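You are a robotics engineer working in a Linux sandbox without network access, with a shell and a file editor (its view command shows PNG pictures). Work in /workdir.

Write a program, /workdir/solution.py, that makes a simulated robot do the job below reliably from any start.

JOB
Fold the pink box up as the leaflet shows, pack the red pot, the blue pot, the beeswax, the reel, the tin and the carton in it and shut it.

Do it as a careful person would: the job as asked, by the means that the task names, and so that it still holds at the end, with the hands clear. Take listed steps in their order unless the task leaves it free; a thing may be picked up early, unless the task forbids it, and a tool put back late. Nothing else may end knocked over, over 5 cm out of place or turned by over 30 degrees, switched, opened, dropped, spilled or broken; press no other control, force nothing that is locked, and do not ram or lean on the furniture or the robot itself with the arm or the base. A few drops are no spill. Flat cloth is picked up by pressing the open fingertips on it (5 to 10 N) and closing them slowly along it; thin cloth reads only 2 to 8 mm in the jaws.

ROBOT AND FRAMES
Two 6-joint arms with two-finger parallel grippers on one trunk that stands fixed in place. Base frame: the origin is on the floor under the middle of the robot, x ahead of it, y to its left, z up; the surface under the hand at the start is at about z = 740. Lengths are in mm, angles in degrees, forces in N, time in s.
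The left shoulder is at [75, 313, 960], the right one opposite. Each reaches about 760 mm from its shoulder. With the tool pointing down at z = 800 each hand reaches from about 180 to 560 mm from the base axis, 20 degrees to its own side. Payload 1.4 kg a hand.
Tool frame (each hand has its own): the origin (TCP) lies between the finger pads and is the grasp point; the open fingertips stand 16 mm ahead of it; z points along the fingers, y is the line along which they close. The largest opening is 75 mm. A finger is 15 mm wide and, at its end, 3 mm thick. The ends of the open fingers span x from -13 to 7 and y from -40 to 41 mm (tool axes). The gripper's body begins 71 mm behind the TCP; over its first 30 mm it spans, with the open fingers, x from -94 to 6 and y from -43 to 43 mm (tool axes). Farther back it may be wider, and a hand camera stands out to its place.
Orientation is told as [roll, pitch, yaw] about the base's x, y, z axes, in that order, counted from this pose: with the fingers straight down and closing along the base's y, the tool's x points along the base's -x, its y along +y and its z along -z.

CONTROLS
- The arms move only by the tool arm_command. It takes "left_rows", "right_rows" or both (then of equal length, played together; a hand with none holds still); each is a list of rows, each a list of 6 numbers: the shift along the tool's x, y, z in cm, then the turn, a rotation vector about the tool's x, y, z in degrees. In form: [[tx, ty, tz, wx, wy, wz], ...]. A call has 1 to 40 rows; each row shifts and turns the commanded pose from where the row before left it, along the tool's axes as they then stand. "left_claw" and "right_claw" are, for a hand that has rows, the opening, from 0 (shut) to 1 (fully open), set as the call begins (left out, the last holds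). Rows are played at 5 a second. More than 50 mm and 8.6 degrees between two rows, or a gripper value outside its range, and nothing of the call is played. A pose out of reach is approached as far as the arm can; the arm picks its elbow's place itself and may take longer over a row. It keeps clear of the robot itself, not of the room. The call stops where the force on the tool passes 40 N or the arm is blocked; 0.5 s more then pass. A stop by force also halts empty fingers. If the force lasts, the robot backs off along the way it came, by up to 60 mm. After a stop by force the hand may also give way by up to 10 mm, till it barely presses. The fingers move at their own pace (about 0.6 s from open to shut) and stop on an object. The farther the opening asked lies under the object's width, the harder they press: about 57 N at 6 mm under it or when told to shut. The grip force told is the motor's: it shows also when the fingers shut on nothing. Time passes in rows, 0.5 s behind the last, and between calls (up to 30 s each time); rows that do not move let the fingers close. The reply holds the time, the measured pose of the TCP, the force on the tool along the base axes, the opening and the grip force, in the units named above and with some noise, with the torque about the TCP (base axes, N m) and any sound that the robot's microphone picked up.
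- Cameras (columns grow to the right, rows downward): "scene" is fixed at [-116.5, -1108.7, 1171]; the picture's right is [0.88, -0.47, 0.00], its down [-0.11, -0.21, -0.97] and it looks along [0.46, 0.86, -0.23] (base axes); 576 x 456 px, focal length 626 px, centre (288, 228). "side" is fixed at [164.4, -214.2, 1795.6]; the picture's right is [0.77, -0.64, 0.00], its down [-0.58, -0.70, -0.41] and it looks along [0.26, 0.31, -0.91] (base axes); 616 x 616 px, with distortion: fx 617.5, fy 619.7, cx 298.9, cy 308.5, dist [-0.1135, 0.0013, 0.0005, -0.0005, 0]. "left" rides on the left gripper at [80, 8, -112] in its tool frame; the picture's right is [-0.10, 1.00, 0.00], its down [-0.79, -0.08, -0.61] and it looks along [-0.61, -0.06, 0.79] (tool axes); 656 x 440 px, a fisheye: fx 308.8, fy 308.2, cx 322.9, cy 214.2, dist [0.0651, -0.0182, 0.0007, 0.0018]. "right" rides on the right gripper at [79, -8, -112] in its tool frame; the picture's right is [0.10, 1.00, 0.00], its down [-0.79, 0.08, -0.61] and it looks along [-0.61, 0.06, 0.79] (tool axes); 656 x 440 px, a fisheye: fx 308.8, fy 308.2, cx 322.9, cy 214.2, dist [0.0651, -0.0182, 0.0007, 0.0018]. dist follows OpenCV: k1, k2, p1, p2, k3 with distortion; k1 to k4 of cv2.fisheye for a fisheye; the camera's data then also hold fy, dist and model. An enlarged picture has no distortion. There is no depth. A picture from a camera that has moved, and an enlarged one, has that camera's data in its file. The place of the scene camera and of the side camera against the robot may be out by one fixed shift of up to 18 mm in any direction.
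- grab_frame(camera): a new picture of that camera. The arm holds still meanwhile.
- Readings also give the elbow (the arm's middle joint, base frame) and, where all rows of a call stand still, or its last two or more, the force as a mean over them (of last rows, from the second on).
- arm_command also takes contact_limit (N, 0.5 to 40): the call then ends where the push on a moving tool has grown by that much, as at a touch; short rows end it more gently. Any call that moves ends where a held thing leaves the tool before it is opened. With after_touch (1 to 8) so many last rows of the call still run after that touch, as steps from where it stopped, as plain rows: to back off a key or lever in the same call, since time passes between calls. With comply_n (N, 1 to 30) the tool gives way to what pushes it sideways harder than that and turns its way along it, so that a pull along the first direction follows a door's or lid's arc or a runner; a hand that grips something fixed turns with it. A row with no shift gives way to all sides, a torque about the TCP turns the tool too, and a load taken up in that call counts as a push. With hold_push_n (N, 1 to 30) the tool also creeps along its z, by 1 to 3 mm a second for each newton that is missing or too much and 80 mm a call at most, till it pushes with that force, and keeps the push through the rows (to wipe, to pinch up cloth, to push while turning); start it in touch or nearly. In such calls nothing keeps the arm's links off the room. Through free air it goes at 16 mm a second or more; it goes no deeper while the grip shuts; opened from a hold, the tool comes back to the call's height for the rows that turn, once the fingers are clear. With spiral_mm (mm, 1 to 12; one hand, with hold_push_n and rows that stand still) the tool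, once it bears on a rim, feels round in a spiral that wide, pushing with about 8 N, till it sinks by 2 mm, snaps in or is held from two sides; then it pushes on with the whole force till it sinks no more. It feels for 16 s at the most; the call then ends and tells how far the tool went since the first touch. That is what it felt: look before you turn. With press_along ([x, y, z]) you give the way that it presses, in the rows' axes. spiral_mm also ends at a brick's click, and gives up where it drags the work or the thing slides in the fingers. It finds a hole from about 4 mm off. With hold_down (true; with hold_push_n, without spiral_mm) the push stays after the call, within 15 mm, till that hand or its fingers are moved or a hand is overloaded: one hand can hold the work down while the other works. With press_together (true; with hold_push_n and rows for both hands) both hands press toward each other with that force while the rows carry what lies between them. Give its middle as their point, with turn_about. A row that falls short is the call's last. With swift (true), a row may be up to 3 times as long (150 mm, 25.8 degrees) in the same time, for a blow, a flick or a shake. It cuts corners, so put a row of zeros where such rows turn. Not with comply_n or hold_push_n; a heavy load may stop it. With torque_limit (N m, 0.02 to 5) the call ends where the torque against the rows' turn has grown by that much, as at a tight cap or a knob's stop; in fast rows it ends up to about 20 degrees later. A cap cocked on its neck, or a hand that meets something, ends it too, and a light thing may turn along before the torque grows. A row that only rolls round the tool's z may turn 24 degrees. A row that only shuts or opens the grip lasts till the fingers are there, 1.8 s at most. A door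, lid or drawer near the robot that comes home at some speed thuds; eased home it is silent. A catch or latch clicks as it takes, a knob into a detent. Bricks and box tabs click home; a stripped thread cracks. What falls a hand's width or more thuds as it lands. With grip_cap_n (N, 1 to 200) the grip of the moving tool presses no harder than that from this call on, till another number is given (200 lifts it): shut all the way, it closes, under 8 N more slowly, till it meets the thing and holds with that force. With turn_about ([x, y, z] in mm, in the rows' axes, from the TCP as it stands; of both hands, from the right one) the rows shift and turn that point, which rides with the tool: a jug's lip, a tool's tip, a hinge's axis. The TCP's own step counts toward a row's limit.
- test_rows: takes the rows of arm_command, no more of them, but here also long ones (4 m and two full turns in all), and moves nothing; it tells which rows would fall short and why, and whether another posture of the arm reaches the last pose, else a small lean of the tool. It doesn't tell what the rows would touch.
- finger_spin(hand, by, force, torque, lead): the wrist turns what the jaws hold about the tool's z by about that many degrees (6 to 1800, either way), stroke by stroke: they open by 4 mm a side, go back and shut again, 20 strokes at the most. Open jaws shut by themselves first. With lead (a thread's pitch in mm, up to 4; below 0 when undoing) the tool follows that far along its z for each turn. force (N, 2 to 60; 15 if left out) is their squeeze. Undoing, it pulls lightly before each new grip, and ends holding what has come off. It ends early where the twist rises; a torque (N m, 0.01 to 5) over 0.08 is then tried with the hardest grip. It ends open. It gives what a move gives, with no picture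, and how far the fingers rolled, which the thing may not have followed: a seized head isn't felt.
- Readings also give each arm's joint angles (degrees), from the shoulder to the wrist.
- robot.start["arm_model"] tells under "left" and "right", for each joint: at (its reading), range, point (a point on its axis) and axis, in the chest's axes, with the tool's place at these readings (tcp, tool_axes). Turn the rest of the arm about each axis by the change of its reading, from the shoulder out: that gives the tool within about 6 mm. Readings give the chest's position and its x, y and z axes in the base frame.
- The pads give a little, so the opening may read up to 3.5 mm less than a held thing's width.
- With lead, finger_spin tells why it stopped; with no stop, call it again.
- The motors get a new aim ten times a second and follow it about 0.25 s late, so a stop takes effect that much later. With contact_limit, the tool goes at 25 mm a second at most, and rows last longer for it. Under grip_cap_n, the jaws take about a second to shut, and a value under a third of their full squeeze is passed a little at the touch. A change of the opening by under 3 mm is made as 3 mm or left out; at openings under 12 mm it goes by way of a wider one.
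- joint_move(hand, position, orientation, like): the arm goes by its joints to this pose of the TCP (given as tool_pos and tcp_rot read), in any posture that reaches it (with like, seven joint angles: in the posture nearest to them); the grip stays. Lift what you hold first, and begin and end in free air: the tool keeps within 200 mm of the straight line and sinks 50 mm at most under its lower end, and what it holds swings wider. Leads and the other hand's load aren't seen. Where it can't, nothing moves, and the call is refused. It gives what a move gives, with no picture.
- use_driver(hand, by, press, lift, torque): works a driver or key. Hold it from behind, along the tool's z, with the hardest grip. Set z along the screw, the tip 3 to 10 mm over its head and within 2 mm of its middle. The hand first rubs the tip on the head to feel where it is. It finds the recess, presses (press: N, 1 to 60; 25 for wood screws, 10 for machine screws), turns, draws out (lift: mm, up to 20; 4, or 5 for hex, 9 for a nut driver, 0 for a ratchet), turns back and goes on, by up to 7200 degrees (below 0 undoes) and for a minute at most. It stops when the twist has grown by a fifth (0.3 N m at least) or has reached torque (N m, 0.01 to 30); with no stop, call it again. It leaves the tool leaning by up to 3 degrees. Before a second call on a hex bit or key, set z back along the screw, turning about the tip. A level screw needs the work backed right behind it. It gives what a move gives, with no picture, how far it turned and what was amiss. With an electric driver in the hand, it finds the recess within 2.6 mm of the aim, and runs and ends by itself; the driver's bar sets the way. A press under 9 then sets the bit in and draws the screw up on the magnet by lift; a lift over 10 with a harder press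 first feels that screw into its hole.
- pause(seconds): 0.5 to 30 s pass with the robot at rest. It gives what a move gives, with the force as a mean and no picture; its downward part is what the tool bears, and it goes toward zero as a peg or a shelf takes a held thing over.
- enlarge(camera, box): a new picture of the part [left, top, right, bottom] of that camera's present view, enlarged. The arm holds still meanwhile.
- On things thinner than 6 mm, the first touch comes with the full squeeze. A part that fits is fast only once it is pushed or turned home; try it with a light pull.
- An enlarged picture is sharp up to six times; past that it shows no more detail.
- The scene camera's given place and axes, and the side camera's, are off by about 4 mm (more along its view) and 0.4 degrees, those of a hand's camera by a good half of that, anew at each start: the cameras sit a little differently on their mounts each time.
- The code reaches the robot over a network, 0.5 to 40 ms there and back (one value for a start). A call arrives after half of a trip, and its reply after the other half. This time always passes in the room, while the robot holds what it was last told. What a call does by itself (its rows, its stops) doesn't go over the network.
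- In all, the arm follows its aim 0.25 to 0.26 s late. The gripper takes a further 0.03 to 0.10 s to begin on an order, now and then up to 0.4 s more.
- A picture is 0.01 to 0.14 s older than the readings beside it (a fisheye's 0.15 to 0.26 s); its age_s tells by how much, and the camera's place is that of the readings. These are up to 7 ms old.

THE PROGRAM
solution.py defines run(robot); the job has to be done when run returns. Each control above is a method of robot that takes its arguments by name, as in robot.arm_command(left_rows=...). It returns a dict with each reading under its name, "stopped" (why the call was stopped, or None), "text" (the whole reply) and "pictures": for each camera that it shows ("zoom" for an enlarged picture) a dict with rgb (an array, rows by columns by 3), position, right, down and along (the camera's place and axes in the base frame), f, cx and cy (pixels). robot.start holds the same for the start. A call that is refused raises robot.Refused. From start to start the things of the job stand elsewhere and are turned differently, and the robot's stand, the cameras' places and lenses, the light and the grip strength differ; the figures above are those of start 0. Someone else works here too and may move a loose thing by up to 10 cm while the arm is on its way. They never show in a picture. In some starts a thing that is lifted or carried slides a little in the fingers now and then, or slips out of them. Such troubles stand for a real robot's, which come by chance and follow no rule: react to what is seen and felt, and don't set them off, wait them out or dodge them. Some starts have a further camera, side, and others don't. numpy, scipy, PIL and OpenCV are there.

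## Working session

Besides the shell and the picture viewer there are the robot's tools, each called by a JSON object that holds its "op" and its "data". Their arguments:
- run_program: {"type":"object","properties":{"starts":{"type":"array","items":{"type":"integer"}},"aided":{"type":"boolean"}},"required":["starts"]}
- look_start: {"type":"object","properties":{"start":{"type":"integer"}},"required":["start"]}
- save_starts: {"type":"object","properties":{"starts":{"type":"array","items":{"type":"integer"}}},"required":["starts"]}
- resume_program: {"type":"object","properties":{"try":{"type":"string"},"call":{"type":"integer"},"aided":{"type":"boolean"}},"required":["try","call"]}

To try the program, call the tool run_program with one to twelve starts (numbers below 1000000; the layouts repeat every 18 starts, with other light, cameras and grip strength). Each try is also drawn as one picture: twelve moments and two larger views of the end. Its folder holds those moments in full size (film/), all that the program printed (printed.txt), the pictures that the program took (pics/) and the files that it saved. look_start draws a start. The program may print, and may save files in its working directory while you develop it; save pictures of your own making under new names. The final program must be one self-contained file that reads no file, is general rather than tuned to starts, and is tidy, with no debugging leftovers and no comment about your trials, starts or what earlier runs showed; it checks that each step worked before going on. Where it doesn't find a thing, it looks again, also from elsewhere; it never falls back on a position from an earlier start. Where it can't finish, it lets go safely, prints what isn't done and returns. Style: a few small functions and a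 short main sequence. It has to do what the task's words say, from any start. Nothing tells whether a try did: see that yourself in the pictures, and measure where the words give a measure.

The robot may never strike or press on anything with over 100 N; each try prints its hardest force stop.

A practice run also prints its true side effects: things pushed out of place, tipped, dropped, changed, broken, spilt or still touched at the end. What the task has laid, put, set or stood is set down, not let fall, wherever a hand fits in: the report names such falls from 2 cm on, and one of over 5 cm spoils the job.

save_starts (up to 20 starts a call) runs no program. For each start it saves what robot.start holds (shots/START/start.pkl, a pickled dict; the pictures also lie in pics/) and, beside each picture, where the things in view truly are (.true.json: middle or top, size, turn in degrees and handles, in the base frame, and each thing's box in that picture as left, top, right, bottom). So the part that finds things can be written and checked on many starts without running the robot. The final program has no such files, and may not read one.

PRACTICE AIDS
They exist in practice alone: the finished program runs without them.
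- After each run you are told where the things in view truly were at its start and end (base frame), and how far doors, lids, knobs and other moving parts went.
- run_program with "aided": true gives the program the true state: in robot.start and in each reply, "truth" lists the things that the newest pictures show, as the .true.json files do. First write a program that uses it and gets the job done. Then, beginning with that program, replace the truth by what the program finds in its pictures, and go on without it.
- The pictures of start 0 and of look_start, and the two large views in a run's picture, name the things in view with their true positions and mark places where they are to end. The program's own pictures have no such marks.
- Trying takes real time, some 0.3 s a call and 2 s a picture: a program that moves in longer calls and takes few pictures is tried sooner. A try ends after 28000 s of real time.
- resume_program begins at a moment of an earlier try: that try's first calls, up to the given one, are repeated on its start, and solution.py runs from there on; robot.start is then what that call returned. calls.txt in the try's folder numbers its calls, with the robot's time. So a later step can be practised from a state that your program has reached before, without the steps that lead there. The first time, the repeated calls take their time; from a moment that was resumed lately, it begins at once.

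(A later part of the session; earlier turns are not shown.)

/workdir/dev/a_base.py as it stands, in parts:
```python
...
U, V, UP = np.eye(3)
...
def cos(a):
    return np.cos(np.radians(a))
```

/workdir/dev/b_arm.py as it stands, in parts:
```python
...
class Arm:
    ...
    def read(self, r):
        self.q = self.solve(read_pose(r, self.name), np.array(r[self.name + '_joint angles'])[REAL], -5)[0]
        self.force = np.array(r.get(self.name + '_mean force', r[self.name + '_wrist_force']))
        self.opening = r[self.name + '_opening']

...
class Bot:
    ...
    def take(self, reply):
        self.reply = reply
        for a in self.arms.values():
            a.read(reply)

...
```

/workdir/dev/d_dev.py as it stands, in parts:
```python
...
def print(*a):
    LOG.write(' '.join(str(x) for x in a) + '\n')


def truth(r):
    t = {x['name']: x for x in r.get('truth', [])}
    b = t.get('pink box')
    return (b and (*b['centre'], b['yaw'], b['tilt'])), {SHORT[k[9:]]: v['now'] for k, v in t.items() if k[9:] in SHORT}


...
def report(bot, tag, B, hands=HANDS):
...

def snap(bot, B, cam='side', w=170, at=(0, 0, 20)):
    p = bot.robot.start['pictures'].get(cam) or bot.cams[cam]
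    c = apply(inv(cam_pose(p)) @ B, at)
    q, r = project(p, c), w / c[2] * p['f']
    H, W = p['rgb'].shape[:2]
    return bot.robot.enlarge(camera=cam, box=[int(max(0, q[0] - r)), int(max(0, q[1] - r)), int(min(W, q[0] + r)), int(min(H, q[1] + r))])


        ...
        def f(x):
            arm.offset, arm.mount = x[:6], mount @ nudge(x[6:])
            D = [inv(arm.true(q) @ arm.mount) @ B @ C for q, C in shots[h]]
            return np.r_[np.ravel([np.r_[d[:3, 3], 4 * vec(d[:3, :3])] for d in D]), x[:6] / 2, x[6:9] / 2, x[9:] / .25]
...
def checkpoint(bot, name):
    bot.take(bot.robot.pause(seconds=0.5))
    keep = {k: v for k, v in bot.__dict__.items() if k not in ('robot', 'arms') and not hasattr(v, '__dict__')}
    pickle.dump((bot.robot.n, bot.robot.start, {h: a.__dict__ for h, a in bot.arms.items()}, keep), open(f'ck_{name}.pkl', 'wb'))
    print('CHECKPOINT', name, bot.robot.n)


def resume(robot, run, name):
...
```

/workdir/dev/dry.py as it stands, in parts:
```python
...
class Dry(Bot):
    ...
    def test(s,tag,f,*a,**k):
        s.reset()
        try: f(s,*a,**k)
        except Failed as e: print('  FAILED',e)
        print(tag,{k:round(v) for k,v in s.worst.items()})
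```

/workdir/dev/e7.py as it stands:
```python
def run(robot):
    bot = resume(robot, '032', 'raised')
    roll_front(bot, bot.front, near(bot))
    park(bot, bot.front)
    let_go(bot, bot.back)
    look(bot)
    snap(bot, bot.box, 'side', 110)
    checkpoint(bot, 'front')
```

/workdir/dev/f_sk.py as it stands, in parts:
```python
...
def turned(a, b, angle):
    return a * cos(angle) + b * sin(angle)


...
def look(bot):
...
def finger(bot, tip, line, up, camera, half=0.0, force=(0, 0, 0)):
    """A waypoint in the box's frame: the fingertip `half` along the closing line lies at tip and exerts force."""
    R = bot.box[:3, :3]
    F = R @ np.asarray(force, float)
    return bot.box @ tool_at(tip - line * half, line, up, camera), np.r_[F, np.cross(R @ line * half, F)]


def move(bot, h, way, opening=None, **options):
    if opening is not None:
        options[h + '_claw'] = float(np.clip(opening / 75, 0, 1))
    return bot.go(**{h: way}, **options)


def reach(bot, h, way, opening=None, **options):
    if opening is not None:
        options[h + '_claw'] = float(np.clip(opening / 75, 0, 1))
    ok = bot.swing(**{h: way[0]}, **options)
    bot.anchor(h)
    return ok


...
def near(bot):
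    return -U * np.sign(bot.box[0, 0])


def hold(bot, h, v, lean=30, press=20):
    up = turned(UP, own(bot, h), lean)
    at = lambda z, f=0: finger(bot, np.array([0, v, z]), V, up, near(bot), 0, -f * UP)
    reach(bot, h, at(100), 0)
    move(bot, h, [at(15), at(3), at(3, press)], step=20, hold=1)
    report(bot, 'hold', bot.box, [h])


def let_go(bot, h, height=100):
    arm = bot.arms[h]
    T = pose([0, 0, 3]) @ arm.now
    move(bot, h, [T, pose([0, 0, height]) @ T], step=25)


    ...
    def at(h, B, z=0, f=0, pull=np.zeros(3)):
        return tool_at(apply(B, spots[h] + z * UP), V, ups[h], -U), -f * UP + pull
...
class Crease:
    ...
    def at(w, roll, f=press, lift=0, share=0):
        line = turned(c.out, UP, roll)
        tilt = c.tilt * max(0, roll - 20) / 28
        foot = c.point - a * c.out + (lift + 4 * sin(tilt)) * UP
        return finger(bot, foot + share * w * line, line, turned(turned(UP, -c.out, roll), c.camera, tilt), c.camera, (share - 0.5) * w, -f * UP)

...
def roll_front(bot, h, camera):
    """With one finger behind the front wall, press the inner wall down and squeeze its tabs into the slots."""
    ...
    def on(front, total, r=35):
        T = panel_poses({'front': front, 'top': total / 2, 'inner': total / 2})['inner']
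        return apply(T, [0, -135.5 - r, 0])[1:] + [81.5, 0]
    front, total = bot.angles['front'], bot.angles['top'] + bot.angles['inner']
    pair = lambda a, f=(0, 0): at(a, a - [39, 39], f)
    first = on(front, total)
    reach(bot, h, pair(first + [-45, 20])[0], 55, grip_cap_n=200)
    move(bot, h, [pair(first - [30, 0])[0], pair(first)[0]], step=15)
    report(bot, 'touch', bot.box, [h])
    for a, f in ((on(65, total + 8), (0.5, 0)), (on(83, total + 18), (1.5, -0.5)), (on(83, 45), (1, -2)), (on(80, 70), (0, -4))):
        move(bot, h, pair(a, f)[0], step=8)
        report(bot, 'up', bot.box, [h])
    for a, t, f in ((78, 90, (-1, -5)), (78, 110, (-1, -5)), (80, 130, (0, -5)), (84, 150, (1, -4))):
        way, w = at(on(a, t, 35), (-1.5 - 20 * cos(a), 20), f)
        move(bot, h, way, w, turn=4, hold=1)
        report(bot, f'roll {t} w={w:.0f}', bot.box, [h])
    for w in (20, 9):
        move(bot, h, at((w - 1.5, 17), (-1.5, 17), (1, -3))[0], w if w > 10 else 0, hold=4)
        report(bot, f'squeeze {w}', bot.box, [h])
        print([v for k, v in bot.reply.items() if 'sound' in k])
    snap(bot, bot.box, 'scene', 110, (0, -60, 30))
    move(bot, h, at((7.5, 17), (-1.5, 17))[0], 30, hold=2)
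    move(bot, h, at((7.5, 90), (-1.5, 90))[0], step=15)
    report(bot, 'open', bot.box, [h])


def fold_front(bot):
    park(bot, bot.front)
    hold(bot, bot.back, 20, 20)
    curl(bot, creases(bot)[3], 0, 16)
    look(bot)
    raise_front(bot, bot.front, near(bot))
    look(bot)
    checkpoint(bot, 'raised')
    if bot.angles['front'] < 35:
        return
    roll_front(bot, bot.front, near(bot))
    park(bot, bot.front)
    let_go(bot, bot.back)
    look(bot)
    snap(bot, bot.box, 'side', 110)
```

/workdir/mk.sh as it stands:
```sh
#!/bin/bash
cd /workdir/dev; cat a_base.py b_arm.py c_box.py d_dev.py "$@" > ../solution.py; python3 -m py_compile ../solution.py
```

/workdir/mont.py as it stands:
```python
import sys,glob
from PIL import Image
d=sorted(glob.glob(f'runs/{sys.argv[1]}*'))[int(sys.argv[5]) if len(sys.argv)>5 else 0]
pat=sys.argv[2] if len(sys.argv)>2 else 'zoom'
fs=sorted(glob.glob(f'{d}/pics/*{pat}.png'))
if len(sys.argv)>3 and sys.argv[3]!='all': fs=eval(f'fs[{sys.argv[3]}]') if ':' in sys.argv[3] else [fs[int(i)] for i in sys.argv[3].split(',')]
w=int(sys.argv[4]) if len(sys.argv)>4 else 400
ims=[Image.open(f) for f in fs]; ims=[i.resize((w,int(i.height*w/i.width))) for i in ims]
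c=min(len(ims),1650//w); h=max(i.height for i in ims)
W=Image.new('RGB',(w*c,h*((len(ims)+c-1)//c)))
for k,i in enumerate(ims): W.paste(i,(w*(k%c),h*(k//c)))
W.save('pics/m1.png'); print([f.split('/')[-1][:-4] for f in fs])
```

View /workdir/pics/m1.png

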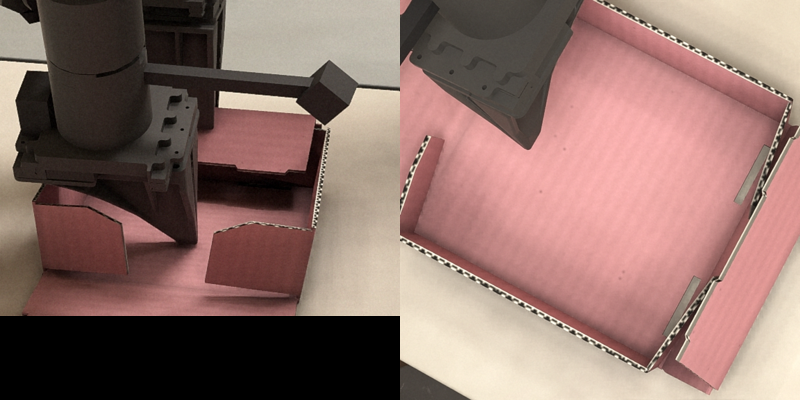

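```bash
cd /workdir; python3 - <<'E'
s=open('dev/f_sk.py').read()
s=s.replace("((78, 90, (-1, -5)), (78, 110, (-1, -5)), (80, 130, (0, -5)), (84, 150, (1, -4)))","((80, 90, (-1, -7)), (80, 105, (-2, -10)), (80, 120, (-2, -13)), (80, 135, (-2, -15)), (84, 150, (-1, -15)))")
s=s.replace("at(on(a, t, 35), (-1.5 - 20 * cos(a), 20), f)","at(on(a, t, 37), (-1.5 - 20 * cos(a), 20), f)")
s=s.replace("(-1.5, 17), (1, -3))[0]","(-1.5, 17), (0, -8))[0]")
s=s.replace("report(bot, f'roll {t} w={w:.0f}', bot.box, [h])","report(bot, f'roll {t} w={w:.0f}', bot.box, [h]); full(bot)")
s=s.replace("print([v for k, v in bot.reply.items() if 'sound' in k])","print([l for l in bot.reply['text'].splitlines() if 'sound' in l or 'hear' in l or 'click' in l]); full(bot)")
open('dev/f_sk.py','w').write(s)
s=open('dev/d_dev.py').read()
s=s.replace("def snap(","""def full(bot):
    a = {}
    for cam in ('scene', 'side'):
        a.update(truth(bot.robot.grab_frame(camera=cam))[1])
    print('      ', ' '.join(f'{k}={v:.0f}' for k, v in sorted(a.items()) if abs(v) > .5))


def snap(""")
open('dev/d_dev.py','w').write(s)
E
./mk.sh f_sk.py e7.py
```

```text
(no output)
```

{"op": "resume_program", "data": {"try": "032_start7", "call": 289, "aided": true}}

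```text
start 7: the program ran to its end; ended at 462 s after 38 calls; force stops 0; side effects: none; picture: runs/035_start7/film.png
truly, at the start (base frame, mm): pink box middle [412.0, -73.0, 741.0], turned 14.0 degrees; red pot middle [551.0, 137.0, 751.0], turned 111.0 degrees; pink box inside top [412.0, -72.0, 743.0], turned 14.0 degrees; blue pot middle [646.0, 150.0, 751.0], turned 173.0 degrees; beeswax middle [608.0, -199.0, 749.0], turned 101.0 degrees; reel middle [554.0, 213.0, 750.0], turned -159.0 degrees; tin middle [645.0, -263.0, 749.0], turned -57.0 degrees; carton middle [617.0, -20.0, 750.0], turned -153.0 degrees; teal peg bar middle [436.0, -628.0, 753.0], turned -87.0 degrees; pink box left lid wing middle [275.0, 109.0, 741.0], turned to 0.0 degrees (shut 90.0, open 0.0); pink box lid middle [363.0, 127.0, 741.0], turned to 0.0 degrees (shut 90.0, open 0.0); pink peg bar middle [486.0, -632.0, 753.0], turned 88.0 degrees; pink box lid flap middle [341.0, 220.0, 741.0], turned to 0.0 degrees (shut 90.0, open 0.0); pink box right lid wing middle [451.0, 152.0, 741.0], turned to 0.0 degrees (shut 90.0, open 0.0); pink box left back ear middle [290.0, 5.0, 741.0], turned to 0.0 degrees (shut 90.0, open 0.0); pink peg bar middle [536.0, -628.0, 753.0], turned -89.0 degrees
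truly, at the end (base frame, mm): pink box middle [367.0, -50.0, 741.0], turned 1.0 degrees; red pot middle [551.0, 137.0, 751.0], turned 111.0 degrees; pink box inside top [367.0, -48.0, 743.0], turned 1.0 degrees; blue pot middle [646.0, 150.0, 751.0], turned 173.0 degrees; beeswax middle [608.0, -199.0, 749.0], turned 101.0 degrees; reel middle [554.0, 213.0, 750.0], turned -159.0 degrees; tin middle [645.0, -263.0, 749.0], turned -57.0 degrees; carton middle [617.0, -20.0, 750.0], turned -153.0 degrees; pink box left back ear middle [313.0, 32.0, 769.0], turned to 79.9 degrees (shut 90.0, open 0.0); pink box right back ear middle [419.0, 34.0, 768.0], turned to 79.4 degrees (shut 90.0, open 0.0); pink box left side middle [288.0, -51.0, 765.0], turned to 82.9 degrees (shut 90.0, open 0.0); pink box right side middle [447.0, -49.0, 766.0], turned to 83.2 degrees (shut 90.0, open 0.0); pink box back wall middle [366.0, 56.0, 742.0], turned to 0.2 degrees (shut 90.0, open 0.0); pink box inner wall middle [368.0, -147.0, 801.0], turned to 68.7 degrees (shut 90.0, open 0.0); pink box left front ear middle [317.0, -133.0, 769.0], turned to 81.5 degrees (shut 90.0, open 0.0); pink box right front ear middle [419.0, -132.0, 769.0], turned to 81.7 degrees (shut 90.0, open 0.0)
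truly, parts that move: pink box left lid wing turns from 90 (shut) to 0 (open) degrees: 0 at the start, 0 to 0 on the way, 0 at the end; pink box lid turns from 90 (shut) to 0 (open) degrees: 0 at the start, 0 to 0 on the way, 0 at the end; pink box lid flap turns from 90 (shut) to 0 (open) degrees: 0 at the start, 0 to 0 on the way, 0 at the end; pink box right lid wing turns from 90 (shut) to 0 (open) degrees: 0 at the start, 0 to 0 on the way, 0 at the end; pink box left back ear turns from 90 (shut) to 0 (open) degrees: 0 at the start, 0 to 79.9 on the way, 79.9 at the end; pink box inner wall turns from 90 (shut) to 0 (open) degrees: 8.6 at the start, 8.6 to 124.9 on the way, 68.7 at the end; pink box back wall turns from 90 (shut) to 0 (open) degrees: 0.2 at the start, 0.2 to 0.3 on the way, 0.2 at the end; pink box right back ear turns from 90 (shut) to 0 (open) degrees: 79.4 at the start, 79.4 to 79.4 on the way, 79.4 at the end
```

```bash
cd /workdir; cat runs/035_start7/log.txt; python3 mont.py 035
```

```text
touch r (3,-159,52) d(3,1,4) F(-2,1,1) o55 | [368, -50, 741, 1] {'front': 53}
up r (3,-128,69) d(3,1,3) F(-2,3,0) o55 | [368, -50, 741, 1] {'front': 73}
up r (2,-92,75) d(2,3,6) F(-2,2,0) o55 | [367, -50, 741, 1] {'inner': 13, 'top': 5, 'front': 91, 'fear+': 91, 'fear-': 91}
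up r (1,-84,68) d(1,1,4) F(-1,2,-2) o55 | [367, -50, 741, 1] {'inner': 18, 'top': 11, 'front': 91, 'fear+': 94, 'fear-': 93}
up r (1,-76,58) d(1,1,5) F(1,1,-5) o55 | [367, -50, 741, 1] {'top': 20, 'inner': 24, 'front': 92, 'fear-': 95, 'fear+': 95}
roll 90 w=55 r (1,-68,42) d(1,0,1) F(0,1,-7) o55 | [367, -50, 741, 1] {'top': 22, 'inner': 48, 'front': 91, 'fear-': 94, 'fear+': 94}
       bear+=79 bear-=80 fear+=94 fear-=94 front=91 inner=48 top=22
roll 105 w=49 r (1,-72,35) d(1,-4,-1) F(-1,-1,-6) o47 | [367, -50, 741, 1] {'top': 18, 'inner': 78, 'front': 90, 'fear-': 92, 'fear+': 92}
       bear+=79 bear-=80 fear+=92 fear-=92 front=90 inner=78 top=18
roll 120 w=42 r (1,-72,34) d(1,-3,3) F(-1,-0,-9) o43 | [367, -50, 741, 1] {'top': 16, 'inner': 88, 'front': 91, 'fear-': 92, 'fear+': 92}
       bear+=79 bear-=80 fear+=92 fear-=92 front=91 inner=88 top=16
roll 135 w=35 r (0,-70,33) d(0,-0,7) F(2,1,-15) o35 | [367, -50, 741, 1] {'top': 18, 'inner': 96, 'front': 91, 'fear-': 92, 'fear+': 92}
       bear+=79 bear-=80 fear+=92 fear-=92 front=91 inner=96 top=18
roll 150 w=27 r (-1,-71,32) d(-0,0,11) F(2,1,-20) o25 | [367, -50, 741, 1] {'top': 23, 'inner': 110, 'front': 89, 'fear+': 90, 'fear-': 90}
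       bear+=79 bear-=80 fear+=90 fear-=90 front=89 inner=110 top=23
squeeze 20 r (-0,-73,31) d(-0,0,14) F(2,2,-14) o21 | [367, -50, 741, 1] {'top': 27, 'inner': 118, 'front': 90, 'fear-': 90, 'fear+': 90}
[]
       bear+=79 bear-=80 fear+=90 fear-=90 front=90 inner=118 top=27
squeeze 9 r (0,-78,31) d(0,1,14) F(-2,-0,-14) o12 | [367, -50, 741, 1] {'top': 40, 'inner': 125, 'front': 90, 'fear-': 90, 'fear+': 90}
[]
       bear+=79 bear-=80 fear+=90 fear-=90 front=90 inner=125 top=41
open r (2,-77,95) d(2,1,5) F(-0,-0,0) o31 | [368, -50, 741, 1] {'inner': 69, 'top': 17, 'side-': 83, 'side+': 83, 'front': 51}
   look t=461 (367.0, -50.0, 741.0, 1.0, 0) front=45 top=1 inner=69 fear+=82 side+=83 fear-=82 side-=83 bear+=79 bear-=80
CHECKPOINT front 327
['364_zoom', '373_zoom']
```

```bash
cd /workdir; python3 - <<'E'
s=open('dev/d_dev.py').read()
a=s.index("def full("); b=s.index("def snap(")
s=s[:a]+"""def full(bot):
    a = truth(snap(bot, bot.box, 'scene', 45, (-65, -60, 35)))[1]
    a.update(truth(snap(bot, bot.box, 'side', 45, (65, -60, 35)))[1])
    print('      ', ' '.join(f'{k}={v:.1f}' for k, v in sorted(a.items()) if abs(v) > .5))


"""+s[b:]
open('dev/d_dev.py','w').write(s)
s=open('dev/f_sk.py').read()
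s=s.replace("report(bot, 'up', bot.box, [h])","report(bot, 'up', bot.box, [h]); f[1] < -1 and full(bot)")
open('dev/f_sk.py','w').write(s)
E
./mk.sh f_sk.py e7.py
```

```text
(no output)
```

{"op": "resume_program", "data": {"try": "032_start7", "call": 289, "aided": true}}

```text
start 7: the program ran to its end; ended at 462 s after 42 calls; force stops 0; side effects: none; picture: runs/036_start7/film.png
truly, at the start (base frame, mm): pink box middle [412.0, -73.0, 741.0], turned 14.0 degrees; red pot middle [551.0, 137.0, 751.0], turned 111.0 degrees; pink box inside top [412.0, -72.0, 743.0], turned 14.0 degrees; blue pot middle [646.0, 150.0, 751.0], turned 173.0 degrees; beeswax middle [608.0, -199.0, 749.0], turned 101.0 degrees; reel middle [554.0, 213.0, 750.0], turned -159.0 degrees; tin middle [645.0, -263.0, 749.0], turned -57.0 degrees; carton middle [617.0, -20.0, 750.0], turned -153.0 degrees; teal peg bar middle [436.0, -628.0, 753.0], turned -87.0 degrees; pink box left lid wing middle [275.0, 109.0, 741.0], turned to 0.0 degrees (shut 90.0, open 0.0); pink box lid middle [363.0, 127.0, 741.0], turned to 0.0 degrees (shut 90.0, open 0.0); pink peg bar middle [486.0, -632.0, 753.0], turned 88.0 degrees; pink box lid flap middle [341.0, 220.0, 741.0], turned to 0.0 degrees (shut 90.0, open 0.0); pink box right lid wing middle [451.0, 152.0, 741.0], turned to 0.0 degrees (shut 90.0, open 0.0); pink box left back ear middle [290.0, 5.0, 741.0], turned to 0.0 degrees (shut 90.0, open 0.0); pink peg bar middle [536.0, -628.0, 753.0], turned -89.0 degrees
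truly, at the end (base frame, mm): pink box middle [367.0, -50.0, 741.0], turned 1.0 degrees; red pot middle [551.0, 137.0, 751.0], turned 111.0 degrees; pink box inside top [367.0, -48.0, 743.0], turned 1.0 degrees; blue pot middle [646.0, 150.0, 751.0], turned 173.0 degrees; beeswax middle [608.0, -199.0, 749.0], turned 101.0 degrees; reel middle [554.0, 213.0, 750.0], turned -159.0 degrees; tin middle [645.0, -263.0, 749.0], turned -57.0 degrees; carton middle [617.0, -20.0, 750.0], turned -153.0 degrees; pink box left back ear middle [313.0, 32.0, 769.0], turned to 79.9 degrees (shut 90.0, open 0.0); pink box right back ear middle [419.0, 34.0, 768.0], turned to 79.4 degrees (shut 90.0, open 0.0); pink box left side middle [288.0, -51.0, 765.0], turned to 82.9 degrees (shut 90.0, open 0.0); pink box right side middle [447.0, -49.0, 766.0], turned to 83.2 degrees (shut 90.0, open 0.0); pink box back wall middle [366.0, 56.0, 742.0], turned to 0.2 degrees (shut 90.0, open 0.0); pink box inner wall middle [368.0, -147.0, 801.0], turned to 67.9 degrees (shut 90.0, open 0.0); pink box left front ear middle [317.0, -133.0, 769.0], turned to 81.5 degrees (shut 90.0, open 0.0); pink box right front ear middle [419.0, -132.0, 769.0], turned to 81.8 degrees (shut 90.0, open 0.0)
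truly, parts that move: pink box left lid wing turns from 90 (shut) to 0 (open) degrees: 0 at the start, 0 to 0 on the way, 0 at the end; pink box lid turns from 90 (shut) to 0 (open) degrees: 0 at the start, 0 to 0 on the way, 0 at the end; pink box lid flap turns from 90 (shut) to 0 (open) degrees: 0 at the start, 0 to 0 on the way, 0 at the end; pink box right lid wing turns from 90 (shut) to 0 (open) degrees: 0 at the start, 0 to 0 on the way, 0 at the end; pink box left back ear turns from 90 (shut) to 0 (open) degrees: 0 at the start, 0 to 79.9 on the way, 79.9 at the end; pink box inner wall turns from 90 (shut) to 0 (open) degrees: 8.6 at the start, 8.6 to 124.9 on the way, 67.9 at the end; pink box back wall turns from 90 (shut) to 0 (open) degrees: 0.2 at the start, 0.2 to 0.3 on the way, 0.2 at the end; pink box right back ear turns from 90 (shut) to 0 (open) degrees: 79.4 at the start, 79.4 to 79.4 on the way, 79.4 at the end
```

```bash
cd /workdir; grep -v '^[a-z]' runs/036_start7/log.txt; python3 mont.py 036 zoom 0,1,4,5,8,9,12,13,16,17 300
```

```text
       bear+=79.4 bear-=79.9 fear+=92.4 fear-=92.3 front=90.9 inner=19.1 top=11.0
       bear+=79.4 bear-=79.9 fear+=94.5 fear-=94.5 front=91.3 inner=24.4 top=20.8
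       bear+=79.4 bear-=79.9 fear+=94.6 fear-=94.5 front=91.3 inner=47.7 top=22.1
       bear+=79.4 bear-=79.9 fear+=92.2 fear-=92.2 front=90.5 inner=78.6 top=18.3
       bear+=79.4 bear-=79.9 fear+=92.0 fear-=92.0 front=90.8 inner=89.7 top=16.6
       bear+=79.4 bear-=79.9 fear+=91.8 fear-=91.8 front=90.7 inner=96.9 top=18.7
       bear+=79.4 bear-=79.9 fear+=89.5 fear-=89.5 front=89.2 inner=109.7 top=24.8
[]
       bear+=79.4 bear-=79.9 fear+=90.1 fear-=90.1 front=90.0 inner=116.3 top=29.0
[]
       bear+=79.4 bear-=79.9 fear+=89.9 fear-=89.9 front=90.5 inner=124.8 top=44.5
   look t=461 (367.0, -50.0, 741.0, 1.0, 0) front=45 top=1 inner=68 fear+=82 side+=83 fear-=82 side-=83 bear+=79 bear-=80
CHECKPOINT front 331
['342_zoom', '343_zoom', '348_zoom', '349_zoom', '354_zoom', '355_zoom', '360_zoom', '361_zoom', '366_zoom', '367_zoom']
```

View /workdir/pics/m1.png

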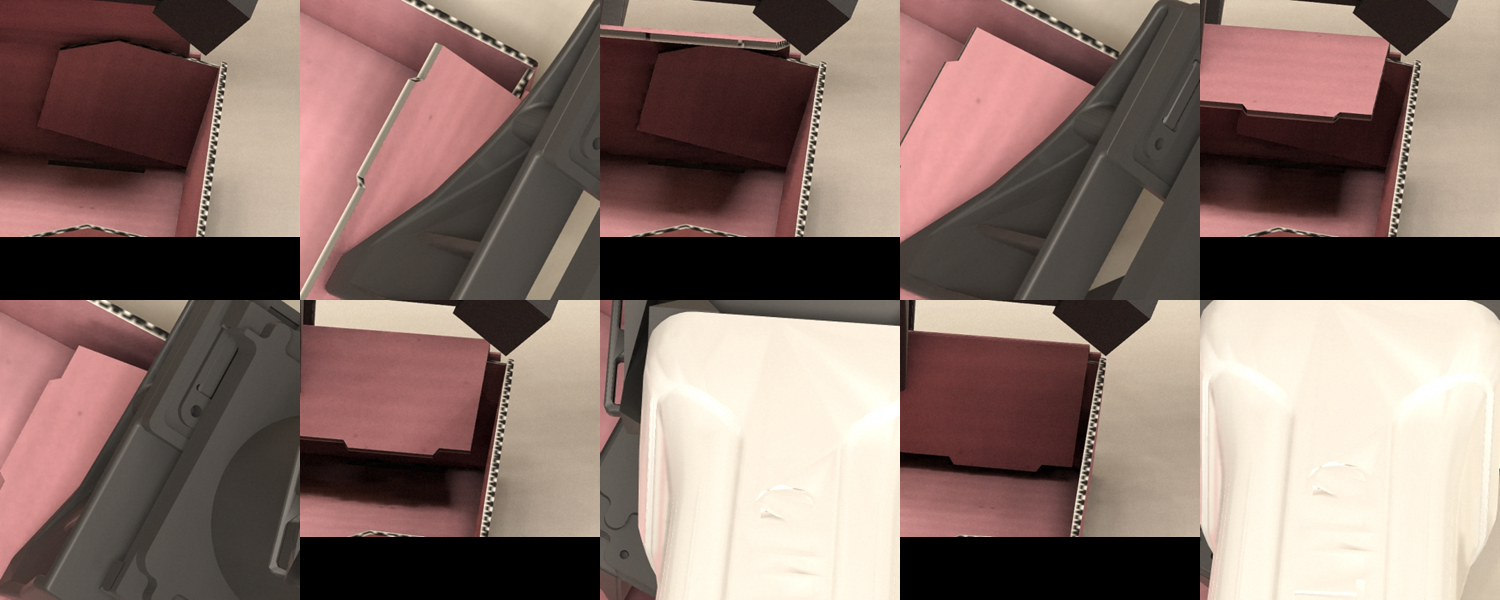

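```bash
cd /workdir; python3 - <<'E'
s=open('dev/f_sk.py').read()
s=s.replace("; f[1] < -1 and full(bot)","").replace("report(bot, f'roll {t} w={w:.0f}', bot.box, [h]); full(bot)","report(bot, f'roll {t} w={w:.0f}', bot.box, [h])")
s=s.replace("((80, 90, (-1, -7)), (80, 105, (-2, -10)), (80, 120, (-2, -13)), (80, 135, (-2, -15)), (84, 150, (-1, -15)))","((80, 90, (-1, -7)), (80, 105, (-2, -10)), (80, 120, (-2, -15)), (80, 135, (-2, -20)), (84, 150, (-1, -23)))")
s=s.replace("""    for w in (20, 9):
        move(bot, h, at((w - 1.5, 17), (-1.5, 17), (0, -8))[0], w if w > 10 else 0, hold=4)""","""    for w in (20, 9, 16, 9):
        move(bot, h, at((w - 1.5, 14), (-1.5, 14), (0, -22))[0], w if w > 10 else 0, hold=4)""")
s=s.replace("'click' in l]); full(bot)","'click' in l], bot.reply[h + '_grip_force'])")
s=s.replace("snap(bot, bot.box, 'scene', 110, (0, -60, 30))","full(bot)")
open('dev/f_sk.py','w').write(s)
E
./mk.sh f_sk.py e7.py
```

```text
(no output)
```

{"op": "resume_program", "data": {"try": "032_start7", "call": 289, "aided": true}}

```text
start 7: the program ran to its end; ended at 469 s after 28 calls; force stops 0; side effects: none; picture: runs/037_start7/film.png
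truly, at the start (base frame, mm): pink box middle [412.0, -73.0, 741.0], turned 14.0 degrees; red pot middle [551.0, 137.0, 751.0], turned 111.0 degrees; pink box inside top [412.0, -72.0, 743.0], turned 14.0 degrees; blue pot middle [646.0, 150.0, 751.0], turned 173.0 degrees; beeswax middle [608.0, -199.0, 749.0], turned 101.0 degrees; reel middle [554.0, 213.0, 750.0], turned -159.0 degrees; tin middle [645.0, -263.0, 749.0], turned -57.0 degrees; carton middle [617.0, -20.0, 750.0], turned -153.0 degrees; teal peg bar middle [436.0, -628.0, 753.0], turned -87.0 degrees; pink box left lid wing middle [275.0, 109.0, 741.0], turned to 0.0 degrees (shut 90.0, open 0.0); pink box lid middle [363.0, 127.0, 741.0], turned to 0.0 degrees (shut 90.0, open 0.0); pink peg bar middle [486.0, -632.0, 753.0], turned 88.0 degrees; pink box lid flap middle [341.0, 220.0, 741.0], turned to 0.0 degrees (shut 90.0, open 0.0); pink box right lid wing middle [451.0, 152.0, 741.0], turned to 0.0 degrees (shut 90.0, open 0.0); pink box left back ear middle [290.0, 5.0, 741.0], turned to 0.0 degrees (shut 90.0, open 0.0); pink peg bar middle [536.0, -628.0, 753.0], turned -89.0 degrees
truly, at the end (base frame, mm): pink box middle [366.0, -74.0, 741.0], turned 1.0 degrees; red pot middle [551.0, 137.0, 751.0], turned 111.0 degrees; pink box inside top [366.0, -72.0, 743.0], turned 1.0 degrees; blue pot middle [646.0, 150.0, 751.0], turned 173.0 degrees; beeswax middle [608.0, -199.0, 749.0], turned 101.0 degrees; reel middle [554.0, 213.0, 750.0], turned -159.0 degrees; tin middle [645.0, -263.0, 749.0], turned -57.0 degrees; carton middle [617.0, -20.0, 750.0], turned -153.0 degrees; pink box left back ear middle [311.0, 8.0, 769.0], turned to 79.3 degrees (shut 90.0, open 0.0);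 pink box right back ear middle [417.0, 11.0, 768.0], turned to 78.9 degrees (shut 90.0, open 0.0); pink box left side middle [287.0, -76.0, 765.0], turned to 82.9 degrees (shut 90.0, open 0.0); pink box right side middle [446.0, -72.0, 766.0], turned to 83.2 degrees (shut 90.0, open 0.0); pink box back wall middle [364.0, 32.0, 742.0], turned to 0.2 degrees (shut 90.0, open 0.0); pink box inner wall middle [368.0, -165.0, 796.0], turned to 70.1 degrees (shut 90.0, open 0.0); pink box left front ear middle [317.0, -157.0, 769.0], turned to 81.6 degrees (shut 90.0, open 0.0); pink box right front ear middle [419.0, -155.0, 769.0], turned to 81.9 degrees (shut 90.0, open 0.0)
truly, parts that move: pink box left lid wing turns from 90 (shut) to 0 (open) degrees: 0 at the start, 0 to 0 on the way, 0 at the end; pink box lid turns from 90 (shut) to 0 (open) degrees: 0 at the start, 0 to 0 on the way, 0 at the end; pink box lid flap turns from 90 (shut) to 0 (open) degrees: 0 at the start, 0 to 0 on the way, 0 at the end; pink box right lid wing turns from 90 (shut) to 0 (open) degrees: 0 at the start, 0 to 0 on the way, 0 at the end; pink box left back ear turns from 90 (shut) to 0 (open) degrees: 0 at the start, 0 to 79.9 on the way, 79.3 at the end; pink box inner wall turns from 90 (shut) to 0 (open) degrees: 8.6 at the start, 8.6 to 123.3 on the way, 70.1 at the end; pink box back wall turns from 90 (shut) to 0 (open) degrees: 0.2 at the start, -0.1 to 13.7 on the way, 0.2 at the end; pink box right back ear turns from 90 (shut) to 0 (open) degrees: 79.4 at the start, 78.9 to 79.4 on the way, 78.9 at the end
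```

```bash
cd /workdir; tail -n +5 runs/037_start7/log.txt
```

```text
up r (0,-76,57) d(0,1,4) F(1,1,-5) o55 | [367, -50, 741, 1] {'top': 20, 'inner': 24, 'front': 91, 'fear-': 94, 'fear+': 95}
roll 90 w=55 r (0,-68,42) d(0,0,1) F(1,1,-7) o55 | [367, -50, 741, 1] {'top': 22, 'inner': 47, 'front': 91, 'fear-': 94, 'fear+': 94}
roll 105 w=49 r (1,-72,35) d(1,-4,-1) F(-1,-1,-6) o47 | [367, -50, 741, 1] {'top': 18, 'inner': 78, 'front': 90, 'fear-': 91, 'fear+': 91}
roll 120 w=42 r (0,-72,33) d(0,-4,2) F(-2,-0,-11) o43 | [367, -50, 741, 1] {'top': 16, 'inner': 90, 'front': 91, 'fear-': 92, 'fear+': 92}
roll 135 w=35 r (-0,-71,31) d(-0,-1,5) F(0,1,-19) o36 | [367, -50, 741, 1] {'top': 19, 'inner': 98, 'front': 91, 'fear-': 92, 'fear+': 92}
   stop: stopped in row 5 (right hand): the held thing left the tool; the commanded pose is now the measured one []
roll 150 w=27 r (-3,-70,28) d(0,0,0) F(-1,-1,-1) o28 | [366, -50, 742, 0] {'inner': 111, 'top': 28, 'front': 89, 'fear-': 90, 'fear+': 90}
   stop: stopped in row 10 (right hand): the held thing left the tool; the commanded pose is now the measured one []
squeeze 20 r (-2,-75,1) d(0,0,0) F(-1,-1,-1) o20 | [366, -52, 741, 0] {'front': 90, 'inner': 123, 'top': 40, 'fear+': 90, 'fear-': 90}
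[] 0.2
squeeze 9 r (-3,-81,-1) d(-3,-2,-15) F(-5,-2,-15) o8 | [366, -51, 741, 0] {'front': 91, 'inner': 121, 'top': 58, 'fear+': 90, 'fear-': 90}
[] 60.0
squeeze 16 r (-3,-84,-1) d(-3,-9,-15) F(0,1,-16) o16 | [366, -51, 742, 0] {'front': 91, 'inner': 121, 'top': 58, 'fear+': 90, 'fear-': 90}
[] 0.0
squeeze 9 r (-2,-83,-1) d(-2,-5,-15) F(-4,-2,-16) o8 | [366, -53, 741, 0] {'front': 91, 'inner': 121, 'top': 59, 'fear+': 90, 'fear-': 90}
[] 59.8
       bear+=79.3 bear-=79.8 fear+=90.0 fear-=89.9 front=90.6 inner=120.8 top=58.6
open r (-1,-86,85) d(-1,-8,-5) F(0,1,3) o30 | [366, -75, 763, 1] {'top': 34, 'inner': 82, 'front': 80, 'fear+': 88, 'fear-': 88, 'back': 14}
   look t=468 (366.0, -74.0, 741.0, 1.0, 0) front=45 top=1 inner=70 fear+=82 side+=83 fear-=82 side-=83 bear+=79 bear-=79
CHECKPOINT front 317
```

```bash
cd /workdir; python3 - <<'E'
s=open('dev/f_sk.py').read()
a=s.index("    for w in (20, 9, 16, 9):"); b=s.index("def fold_front")
s=s[:a]+'''    for w in (20, 9):
        move(bot, h, at((w - 1.5, 12), (-1.5, 12), (0, -16))[0], w if w > 10 else 0, hold=4)
        report(bot, f'squeeze {w}', bot.box, [h])


def heard(bot):
    return [l for l in bot.reply['text'].splitlines() if 'sound' in l or 'hear' in l or 'click' in l]


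'''+s[b:]
open('dev/f_sk.py','w').write(s)
E
cat > dev/e7.py <<'E'
def run(robot):
    bot = resume(robot, '032', 'raised')
    roll_front(bot, bot.front, near(bot))
    checkpoint(bot, 'squeezed')
    h = bot.back
    let_go(bot, h, 70)
    at = lambda v, z, f=0: finger(bot, np.array([-45, v, z]), V, turned(UP, V, 48), near(bot), 0, -f * UP)
    move(bot, h, [at(-20, 80), at(-78, 65), at(-78, 54), at(-78, 54, 8)], step=15, hold=1)
    report(bot, 'on', bot.box); print(heard(bot))
    for f in (15, 22, 30):
        move(bot, h, at(-78, 52, f), hold=2)
        report(bot, f'press {f}', bot.box); print(heard(bot))
    snap(bot, bot.box, 'scene', 70, (-30, -70, 40))
    move(bot, h, [at(-78, 56), at(-70, 70), at(0, 100)])
    report(bot, 'off', bot.box)
    h = bot.front
    move(bot, h, bot.arms[h].now, 40, hold=3)
    report(bot, 'open', bot.box)
    let_go(bot, h)
    look(bot)
    print(bot.reply['text'])
    checkpoint(bot, 'front')
E
./mk.sh f_sk.py e7.py; cat > /tmp/t3.py <<'E'
exec(open('/workdir/dev/dry.py').read())
b=Dry(7,(368,-50,0),**{'side+':82,'side-':82,'front':50})
hold(b,'left',20,20)
b.test('roll',roll_front,'right',near(b))
at = lambda v, z, f=0: finger(b, np.array([-45, v, z]), V, turned(UP, V, 48), near(b), 0, -f * UP)
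let_go(b,'left',70)
b.test('x',move,'left',[at(-20, 80), at(-78, 65), at(-78, 54), at(-78, 54, 30)])
E
python3 /tmp/t3.py; sed -n '/def body/,/^def plate/p' dev/off.py
```

```text
roll {'margin': 16, 'plate': 70, 'hands': 39, 'off': 68, 'rows': 52}
x {'margin': 52, 'plate': 22, 'hands': 7, 'off': 88, 'rows': 28}
def body(arm,q,w=0):
    """points with radii"""
    T,p,x=arm.chain(q)
    H=apply(T,hand_points(w))
    j5=p[4]+x[4]*((apply(T,[-44,0,-170])-p[4])@x[4])*0
    S=[(p[2]+t*(p[3]-p[2]),32) for t in np.linspace(0,1,7)]+[(p[4],35),(p[3],38)]
    return np.vstack([np.c_[H,np.zeros(len(H))],[[*a,r] for a,r in S]])
def plate_gap(S):
```

{"op": "resume_program", "data": {"try": "032_start7", "call": 289, "aided": true}}

```text
start 7: the program ran to its end; ended at 477 s after 28 calls; force stops 0; side effects: kit box front is still touched; kit box inner is still touched; picture: runs/038_start7/film.png
truly, at the start (base frame, mm): pink box middle [412.0, -73.0, 741.0], turned 14.0 degrees; red pot middle [551.0, 137.0, 751.0], turned 111.0 degrees; pink box inside top [412.0, -72.0, 743.0], turned 14.0 degrees; blue pot middle [646.0, 150.0, 751.0], turned 173.0 degrees; beeswax middle [608.0, -199.0, 749.0], turned 101.0 degrees; reel middle [554.0, 213.0, 750.0], turned -159.0 degrees; tin middle [645.0, -263.0, 749.0], turned -57.0 degrees; carton middle [617.0, -20.0, 750.0], turned -153.0 degrees; teal peg bar middle [436.0, -628.0, 753.0], turned -87.0 degrees; pink box left lid wing middle [275.0, 109.0, 741.0], turned to 0.0 degrees (shut 90.0, open 0.0); pink box lid middle [363.0, 127.0, 741.0], turned to 0.0 degrees (shut 90.0, open 0.0); pink peg bar middle [486.0, -632.0, 753.0], turned 88.0 degrees; pink box lid flap middle [341.0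, 220.0, 741.0], turned to 0.0 degrees (shut 90.0, open 0.0); pink box right lid wing middle [451.0, 152.0, 741.0], turned to 0.0 degrees (shut 90.0, open 0.0); pink box left back ear middle [290.0, 5.0, 741.0], turned to 0.0 degrees (shut 90.0, open 0.0); pink peg bar middle [536.0, -628.0, 753.0], turned -89.0 degrees
truly, at the end (base frame, mm): pink box middle [367.0, -89.0, 822.0], turned 1.0 degrees; red pot middle [551.0, 137.0, 751.0], turned 111.0 degrees; pink box inside top [367.0, -87.0, 824.0], turned 1.0 degrees; blue pot middle [646.0, 150.0, 751.0], turned 173.0 degrees; beeswax middle [608.0, -199.0, 749.0], turned 101.0 degrees; reel middle [554.0, 213.0, 750.0], turned -159.0 degrees; tin middle [645.0, -263.0, 749.0], turned -57.0 degrees; carton middle [617.0, -20.0, 750.0], turned -153.0 degrees; pink box inner wall middle [368.0, -147.0, 872.0], turned to 99.0 degrees (shut 90.0, open 0.0); pink box front wall middle [368.0, -169.0, 858.0], turned to 83.8 degrees (shut 90.0, open 0.0); pink box wall top middle [368.0, -166.0, 885.0], turned to 30.4 degrees (shut 90.0, open 0.0); pink box left back ear middle [315.0, -4.0, 835.0], turned to 79.3 degrees (shut 90.0, open 0.0); pink box left front ear middle [319.0, -164.0, 858.0], turned to 88.9 degrees (shut 90.0, open 0.0); pink box right front ear middle [416.0, -163.0, 859.0], turned to 88.9 degrees (shut 90.0, open 0.0); pink box left side middle [289.0, -87.0, 845.0], turned to 87.2 degrees (shut 90.0, open 0.0); pink box back wall middle [366.0, 16.0, 807.0], turned to -1.5 degrees (shut 90.0, open 0.0)
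truly, parts that move: pink box left lid wing turns from 90 (shut) to 0 (open) degrees: 0 at the start, 0 to 0 on the way, 0 at the end; pink box lid turns from 90 (shut) to 0 (open) degrees: 0 at the start, 0 to 0 on the way, 0 at the end; pink box lid flap turns from 90 (shut) to 0 (open) degrees: 0 at the start, 0 to 0 on the way, 0 at the end; pink box right lid wing turns from 90 (shut) to 0 (open) degrees: 0 at the start, 0 to 0 on the way, 0 at the end; pink box left back ear turns from 90 (shut) to 0 (open) degrees: 0 at the start, 0 to 79.9 on the way, 79.3 at the end; pink box inner wall turns from 90 (shut) to 0 (open) degrees: 8.6 at the start, 8.6 to 123.1 on the way, 99 at the end; pink box back wall turns from 90 (shut) to 0 (open) degrees: 0.2 at the start, -1.5 to 0.2 on the way, -1.5 at the end; pink box right back ear turns from 90 (shut) to 0 (open) degrees: 79.4 at the start, 79 to 79.4 on the way, 79 at the end
```

```bash
cd /workdir; tail -n +8 runs/038_start7/log.txt | cut -c1-400; python3 mont.py 038
```

```text
roll 120 w=42 r (0,-72,32) d(0,-4,1) F(-2,0,-11) o43 | [367, -50, 741, 1] {'top': 16, 'inner': 91, 'front': 91, 'fear-': 92, 'fear+': 92}
   stop: stopped in row 4 (right hand): the held thing left the tool; the commanded pose is now the measured one []
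roll 135 w=35 r (-1,-68,35) d(0,0,0) F(-1,0,-2) o35 | [367, -50, 741, 1] {'top': 17, 'inner': 98, 'front': 90, 'fear-': 91, 'fear+': 91}
   stop: stopped in row 11 (right hand): the held thing left the tool; the commanded pose is now the measured one []
roll 150 w=27 r (-1,-70,27) d(0,0,0) F(0,-0,-0) o25 | [367, -49, 742, 0] {'inner': 115, 'top': 28, 'front': 89, 'fear-': 90, 'fear+': 90}
squeeze 20 r (-4,-79,-1) d(-4,-6,-13) F(1,2,-13) o20 | [367, -56, 741, 0] {'front': 90, 'inner': 123, 'top': 40, 'fear-': 90, 'fear+': 90}
squeeze 9 r (-3,-85,-0) d(-3,-6,-12) F(-2,-1,-12) o8 | [367, -56, 742, 0] {'front': 91, 'inner': 123, 'top': 56, 'fear-': 90, 'fear+': 90}
CHECKPOINT squeezed 303
on l (-59,-50,6) d(-14,28,-48) F(-1,0,-1) o0 r (-3,-85,-0) d(-3,-7,-12) F(-2,-1,-13) o8 | [367, -57, 741, 0] {'front': 91, 'inner': 121, 'top': 58, 'side-': 88, 'fear-': 90, 'fear+': 90, 'side+': 88}
[]
press 15 l (-60,-48,3) d(-15,30,-49) F(-0,-1,-7) o0 r (-3,-85,-0) d(-3,-7,-12) F(-2,-1,-12) o8 | [367, -57, 741, 0] {'front': 91, 'inner': 121, 'top': 58, 'side-': 88, 'fear-': 90, 'fear+': 90, 'side+': 88}
[]
press 22 l (-60,-47,3) d(-15,31,-49) F(1,-2,-6) o0 r (-3,-85,-0) d(-3,-7,-12) F(-2,-1,-13) o8 | [367, -57, 741, 0] {'front': 91, 'inner': 121, 'top': 58, 'side-': 88, 'fear-': 90, 'fear+': 90, 'side+': 88}
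[]
press 30 l (-60,-47,3) d(-15,31,-49) F(-0,-0,-6) o0 r (-3,-85,-0) d(-3,-7,-12) F(-2,-0,-12) o8 | [367, -57, 741, 0] {'front': 91, 'inner': 121, 'top': 58, 'side-': 88, 'fear-': 90, 'fear+': 90, 'side+': 88}
[]
off l (-46,-1,100) d(-1,-1,0) F(-2,2,2) o0 r (-3,-85,-0) d(-3,-7,-12) F(-2,1,-15) o8 | [367, -57, 741, 0] {'front': 91, 'inner': 121, 'top': 58, 'fear-': 90, 'fear+': 90, 'side-': 88, 'side+': 88}
open l (-46,-1,100) d(-1,-1,0) F(-2,2,1) o0 r (-4,-98,2) d(-0,-12,3) F(-2,1,-7) o40 | [367, -56, 741, 0] {'front': 90, 'inner': 120, 'top': 58, 'fear-': 90, 'fear+': 90, 'side-': 88, 'side+': 88}
   look t=476 (367.0, -89.0, 822.0, 1.0, 8) front=84 top=30 inner=99 fear+=89 side+=78 fear-=89 side-=87 bear+=79 back=-2 bear-=79
time_s: 475.9
left_tool_pos: [313.4, -45.3, 860.1]
left_tcp_rot: [-50.7, -2.0, -0.5]
left_wrist_force: [1.8, -3.0, -0.3]
left_ft_torque: [0.03, 0.0, 0.05]
left_opening: 0.0
left_grip_force: 45.8
left_joint angles: [36.3, 26.1, 0.0, 120.2, -3.0, 52.1, 47.9]
left_elbow: [170.1, 219.0, 1197.1]
right_tool_pos: [362.7, -145.7, 857.7]
right_tcp_rot: [-1.8, -0.1, -1.6]
right_wrist_force: [-1.0, -1.1, -2.3]
right_ft_torque: [-0.02, 0.01, 0.03]
right_opening: 40.7
right_grip_force: 4.7
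right_joint angles: [24.6, 28.9, 0.0, 96.6, 55.3, 91.6, 26.1]
right_elbow: [193.9, -239.0, 1191.2]
right joints allow a turn about the tool's z of: [90.0, -150.0]
chest position: [0.1, 0.0, 960.1]
chest axes: [[1.0, 0.0, 0.0], [0.0, 1.0, 0.0], [0.0, 0.0, 1.0]]
CHECKPOINT front 317
['357_zoom']
```

```bash
cd /workdir; cat > dev/e7.py <<'E'
def run(robot):
    bot = resume(robot, '038', 'squeezed')
    look(bot)
    h = bot.front
    at = lambda v, z, f=0: finger(bot, np.array([0, v, z]), V, UP, near(bot), 0, -f * UP)
    move(bot, h, at(-78, 2), hold=1)
    report(bot, 'eased', bot.box, [h])
    move(bot, h, at(-77, 4), 16, hold=2)
    report(bot, 'open', bot.box, [h])
    move(bot, h, at(-74, 8), 40, hold=2)
    report(bot, 'open', bot.box, [h])
    bot.take(bot.robot.pause(seconds=3))
    full(bot)
    move(bot, h, at(-74, 80), 60, hold=1)
    report(bot, 'up', bot.box, [h])
    look(bot)
    if bot.angles['inner'] < 100:
        return
    at = lambda z, f=0: finger(bot, np.array([0, -77.5, z]), U, UP, -V, 0, -f * UP)
    reach(bot, h, at(80), 75)
    move(bot, h, [at(60), at(53), at(53, 5)], step=10, hold=1)
    report(bot, 'on', bot.box, [h]); print(heard(bot))
    for f in (12, 20, 28, 34):
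        move(bot, h, at(52, f), hold=2)
        report(bot, f'press {f}', bot.box, [h]); print(heard(bot))
    full(bot)
    let_go(bot, h)
    look(bot)
    checkpoint(bot, 'front')
E
./mk.sh f_sk.py e7.py
```

```text
(no output)
```

{"op": "resume_program", "data": {"try": "038_start7", "call": 303, "aided": true}}

```text
start 7: the program ran to its end; ended at 465 s after 15 calls; force stops 0; side effects: none; picture: runs/039_start7/film.png
truly, at the start (base frame, mm): pink box middle [412.0, -73.0, 741.0], turned 14.0 degrees; red pot middle [551.0, 137.0, 751.0], turned 111.0 degrees; pink box inside top [412.0, -72.0, 743.0], turned 14.0 degrees; blue pot middle [646.0, 150.0, 751.0], turned 173.0 degrees; beeswax middle [608.0, -199.0, 749.0], turned 101.0 degrees; reel middle [554.0, 213.0, 750.0], turned -159.0 degrees; tin middle [645.0, -263.0, 749.0], turned -57.0 degrees; carton middle [617.0, -20.0, 750.0], turned -153.0 degrees; teal peg bar middle [436.0, -628.0, 753.0], turned -87.0 degrees; pink box left lid wing middle [275.0, 109.0, 741.0], turned to 0.0 degrees (shut 90.0, open 0.0); pink box lid middle [363.0, 127.0, 741.0], turned to 0.0 degrees (shut 90.0, open 0.0); pink peg bar middle [486.0, -632.0, 753.0], turned 88.0 degrees; pink box lid flap middle [341.0, 220.0, 741.0], turned to 0.0 degrees (shut 90.0, open 0.0); pink box right lid wing middle [451.0, 152.0, 741.0], turned to 0.0 degrees (shut 90.0, open 0.0); pink box left back ear middle [290.0, 5.0, 741.0], turned to 0.0 degrees (shut 90.0, open 0.0); pink peg bar middle [536.0, -628.0, 753.0], turned -89.0 degrees
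truly, at the end (base frame, mm): pink box middle [368.0, -68.0, 742.0], turned 0.0 degrees; red pot middle [551.0, 137.0, 751.0], turned 111.0 degrees; pink box inside top [368.0, -66.0, 743.0], turned 0.0 degrees; blue pot middle [646.0, 150.0, 751.0], turned 173.0 degrees; beeswax middle [608.0, -199.0, 749.0], turned 101.0 degrees; reel middle [554.0, 213.0, 750.0], turned -159.0 degrees; tin middle [645.0, -263.0, 749.0], turned -57.0 degrees; carton middle [617.0, -20.0, 750.0], turned -153.0 degrees; pink box inner wall middle [368.0, -160.0, 796.0], turned to 71.3 degrees (shut 90.0, open 0.0); pink box left back ear middle [315.0, 15.0, 769.0], turned to 79.2 degrees (shut 90.0, open 0.0); pink box back wall middle [368.0, 38.0, 742.0], turned to -0.1 degrees (shut 90.0, open 0.0); pink box right back ear middle [421.0, 15.0, 768.0], turned to 78.8 degrees (shut 90.0, open 0.0); pink box wall top middle [367.0, -180.0, 782.0], turned to 30.7 degrees (shut 90.0, open 0.0); pink box front wall middle [368.0, -165.0, 760.0], turned to 50.9 degrees (shut 90.0, open 0.0); pink box right front ear middle [418.0, -151.0, 769.0], turned to 81.9 degrees (shut 90.0, open 0.0); pink box left front ear middle [317.0, -150.0, 769.0], turned to 81.6 degrees (shut 90.0, open 0.0)
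truly, parts that move: pink box left lid wing turns from 90 (shut) to 0 (open) degrees: 0 at the start, 0 to 0 on the way, 0 at the end; pink box lid turns from 90 (shut) to 0 (open) degrees: 0 at the start, 0 to 0 on the way, 0 at the end; pink box lid flap turns from 90 (shut) to 0 (open) degrees: 0 at the start, 0 to 0 on the way, 0 at the end; pink box right lid wing turns from 90 (shut) to 0 (open) degrees: 0 at the start, 0 to 0 on the way, 0 at the end; pink box left back ear turns from 90 (shut) to 0 (open) degrees: 0 at the start, 0 to 79.9 on the way, 79.2 at the end; pink box inner wall turns from 90 (shut) to 0 (open) degrees: 8.6 at the start, 8.6 to 123.1 on the way, 71.3 at the end; pink box back wall turns from 90 (shut) to 0 (open) degrees: 0.2 at the start, -0.1 to 0.4 on the way, -0.1 at the end; pink box right back ear turns from 90 (shut) to 0 (open) degrees: 79.4 at the start, 78.8 to 79.4 on the way, 78.8 at the end
```

```bash
cd /workdir; cat runs/039_start7/log.txt | cut -c1-400; python3 mont.py 039
```

```text
   look t=454 (367.0, -56.0, 742.0, 0.0, 0) front=91 top=57 inner=122 fear+=90 side+=78 fear-=90 side-=78 bear+=79 bear-=79
eased r (0,-80,1) d(0,-2,-1) F(-2,-1,-5) o8 | [367, -56, 742, 0] {}
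open r (-1,-79,2) d(-1,-2,-2) F(-2,-0,-0) o16 | [368, -60, 741, 0] {'inner': 119, 'top': 51}
open r (-1,-78,5) d(-1,-4,-3) F(-1,0,1) o40 | [368, -68, 742, 0] {'front': 85, 'inner': 95, 'top': 38}
       bear+=78.8 bear-=79.2 fear+=89.1 fear-=89.1 front=84.8 inner=95.4 top=37.9
up r (2,-77,78) d(2,-3,-2) F(0,1,1) o60 | [368, -68, 742, 0] {'inner': 71, 'top': 31, 'front': 51, 'fear+': 82, 'fear-': 82}
   look t=465 (368.0, -68.0, 742.0, 0.0, 0) front=51 top=31 inner=71 fear+=82 side+=78 fear-=82 side-=78 bear+=79 bear-=79
['361_zoom', '362_zoom']
```

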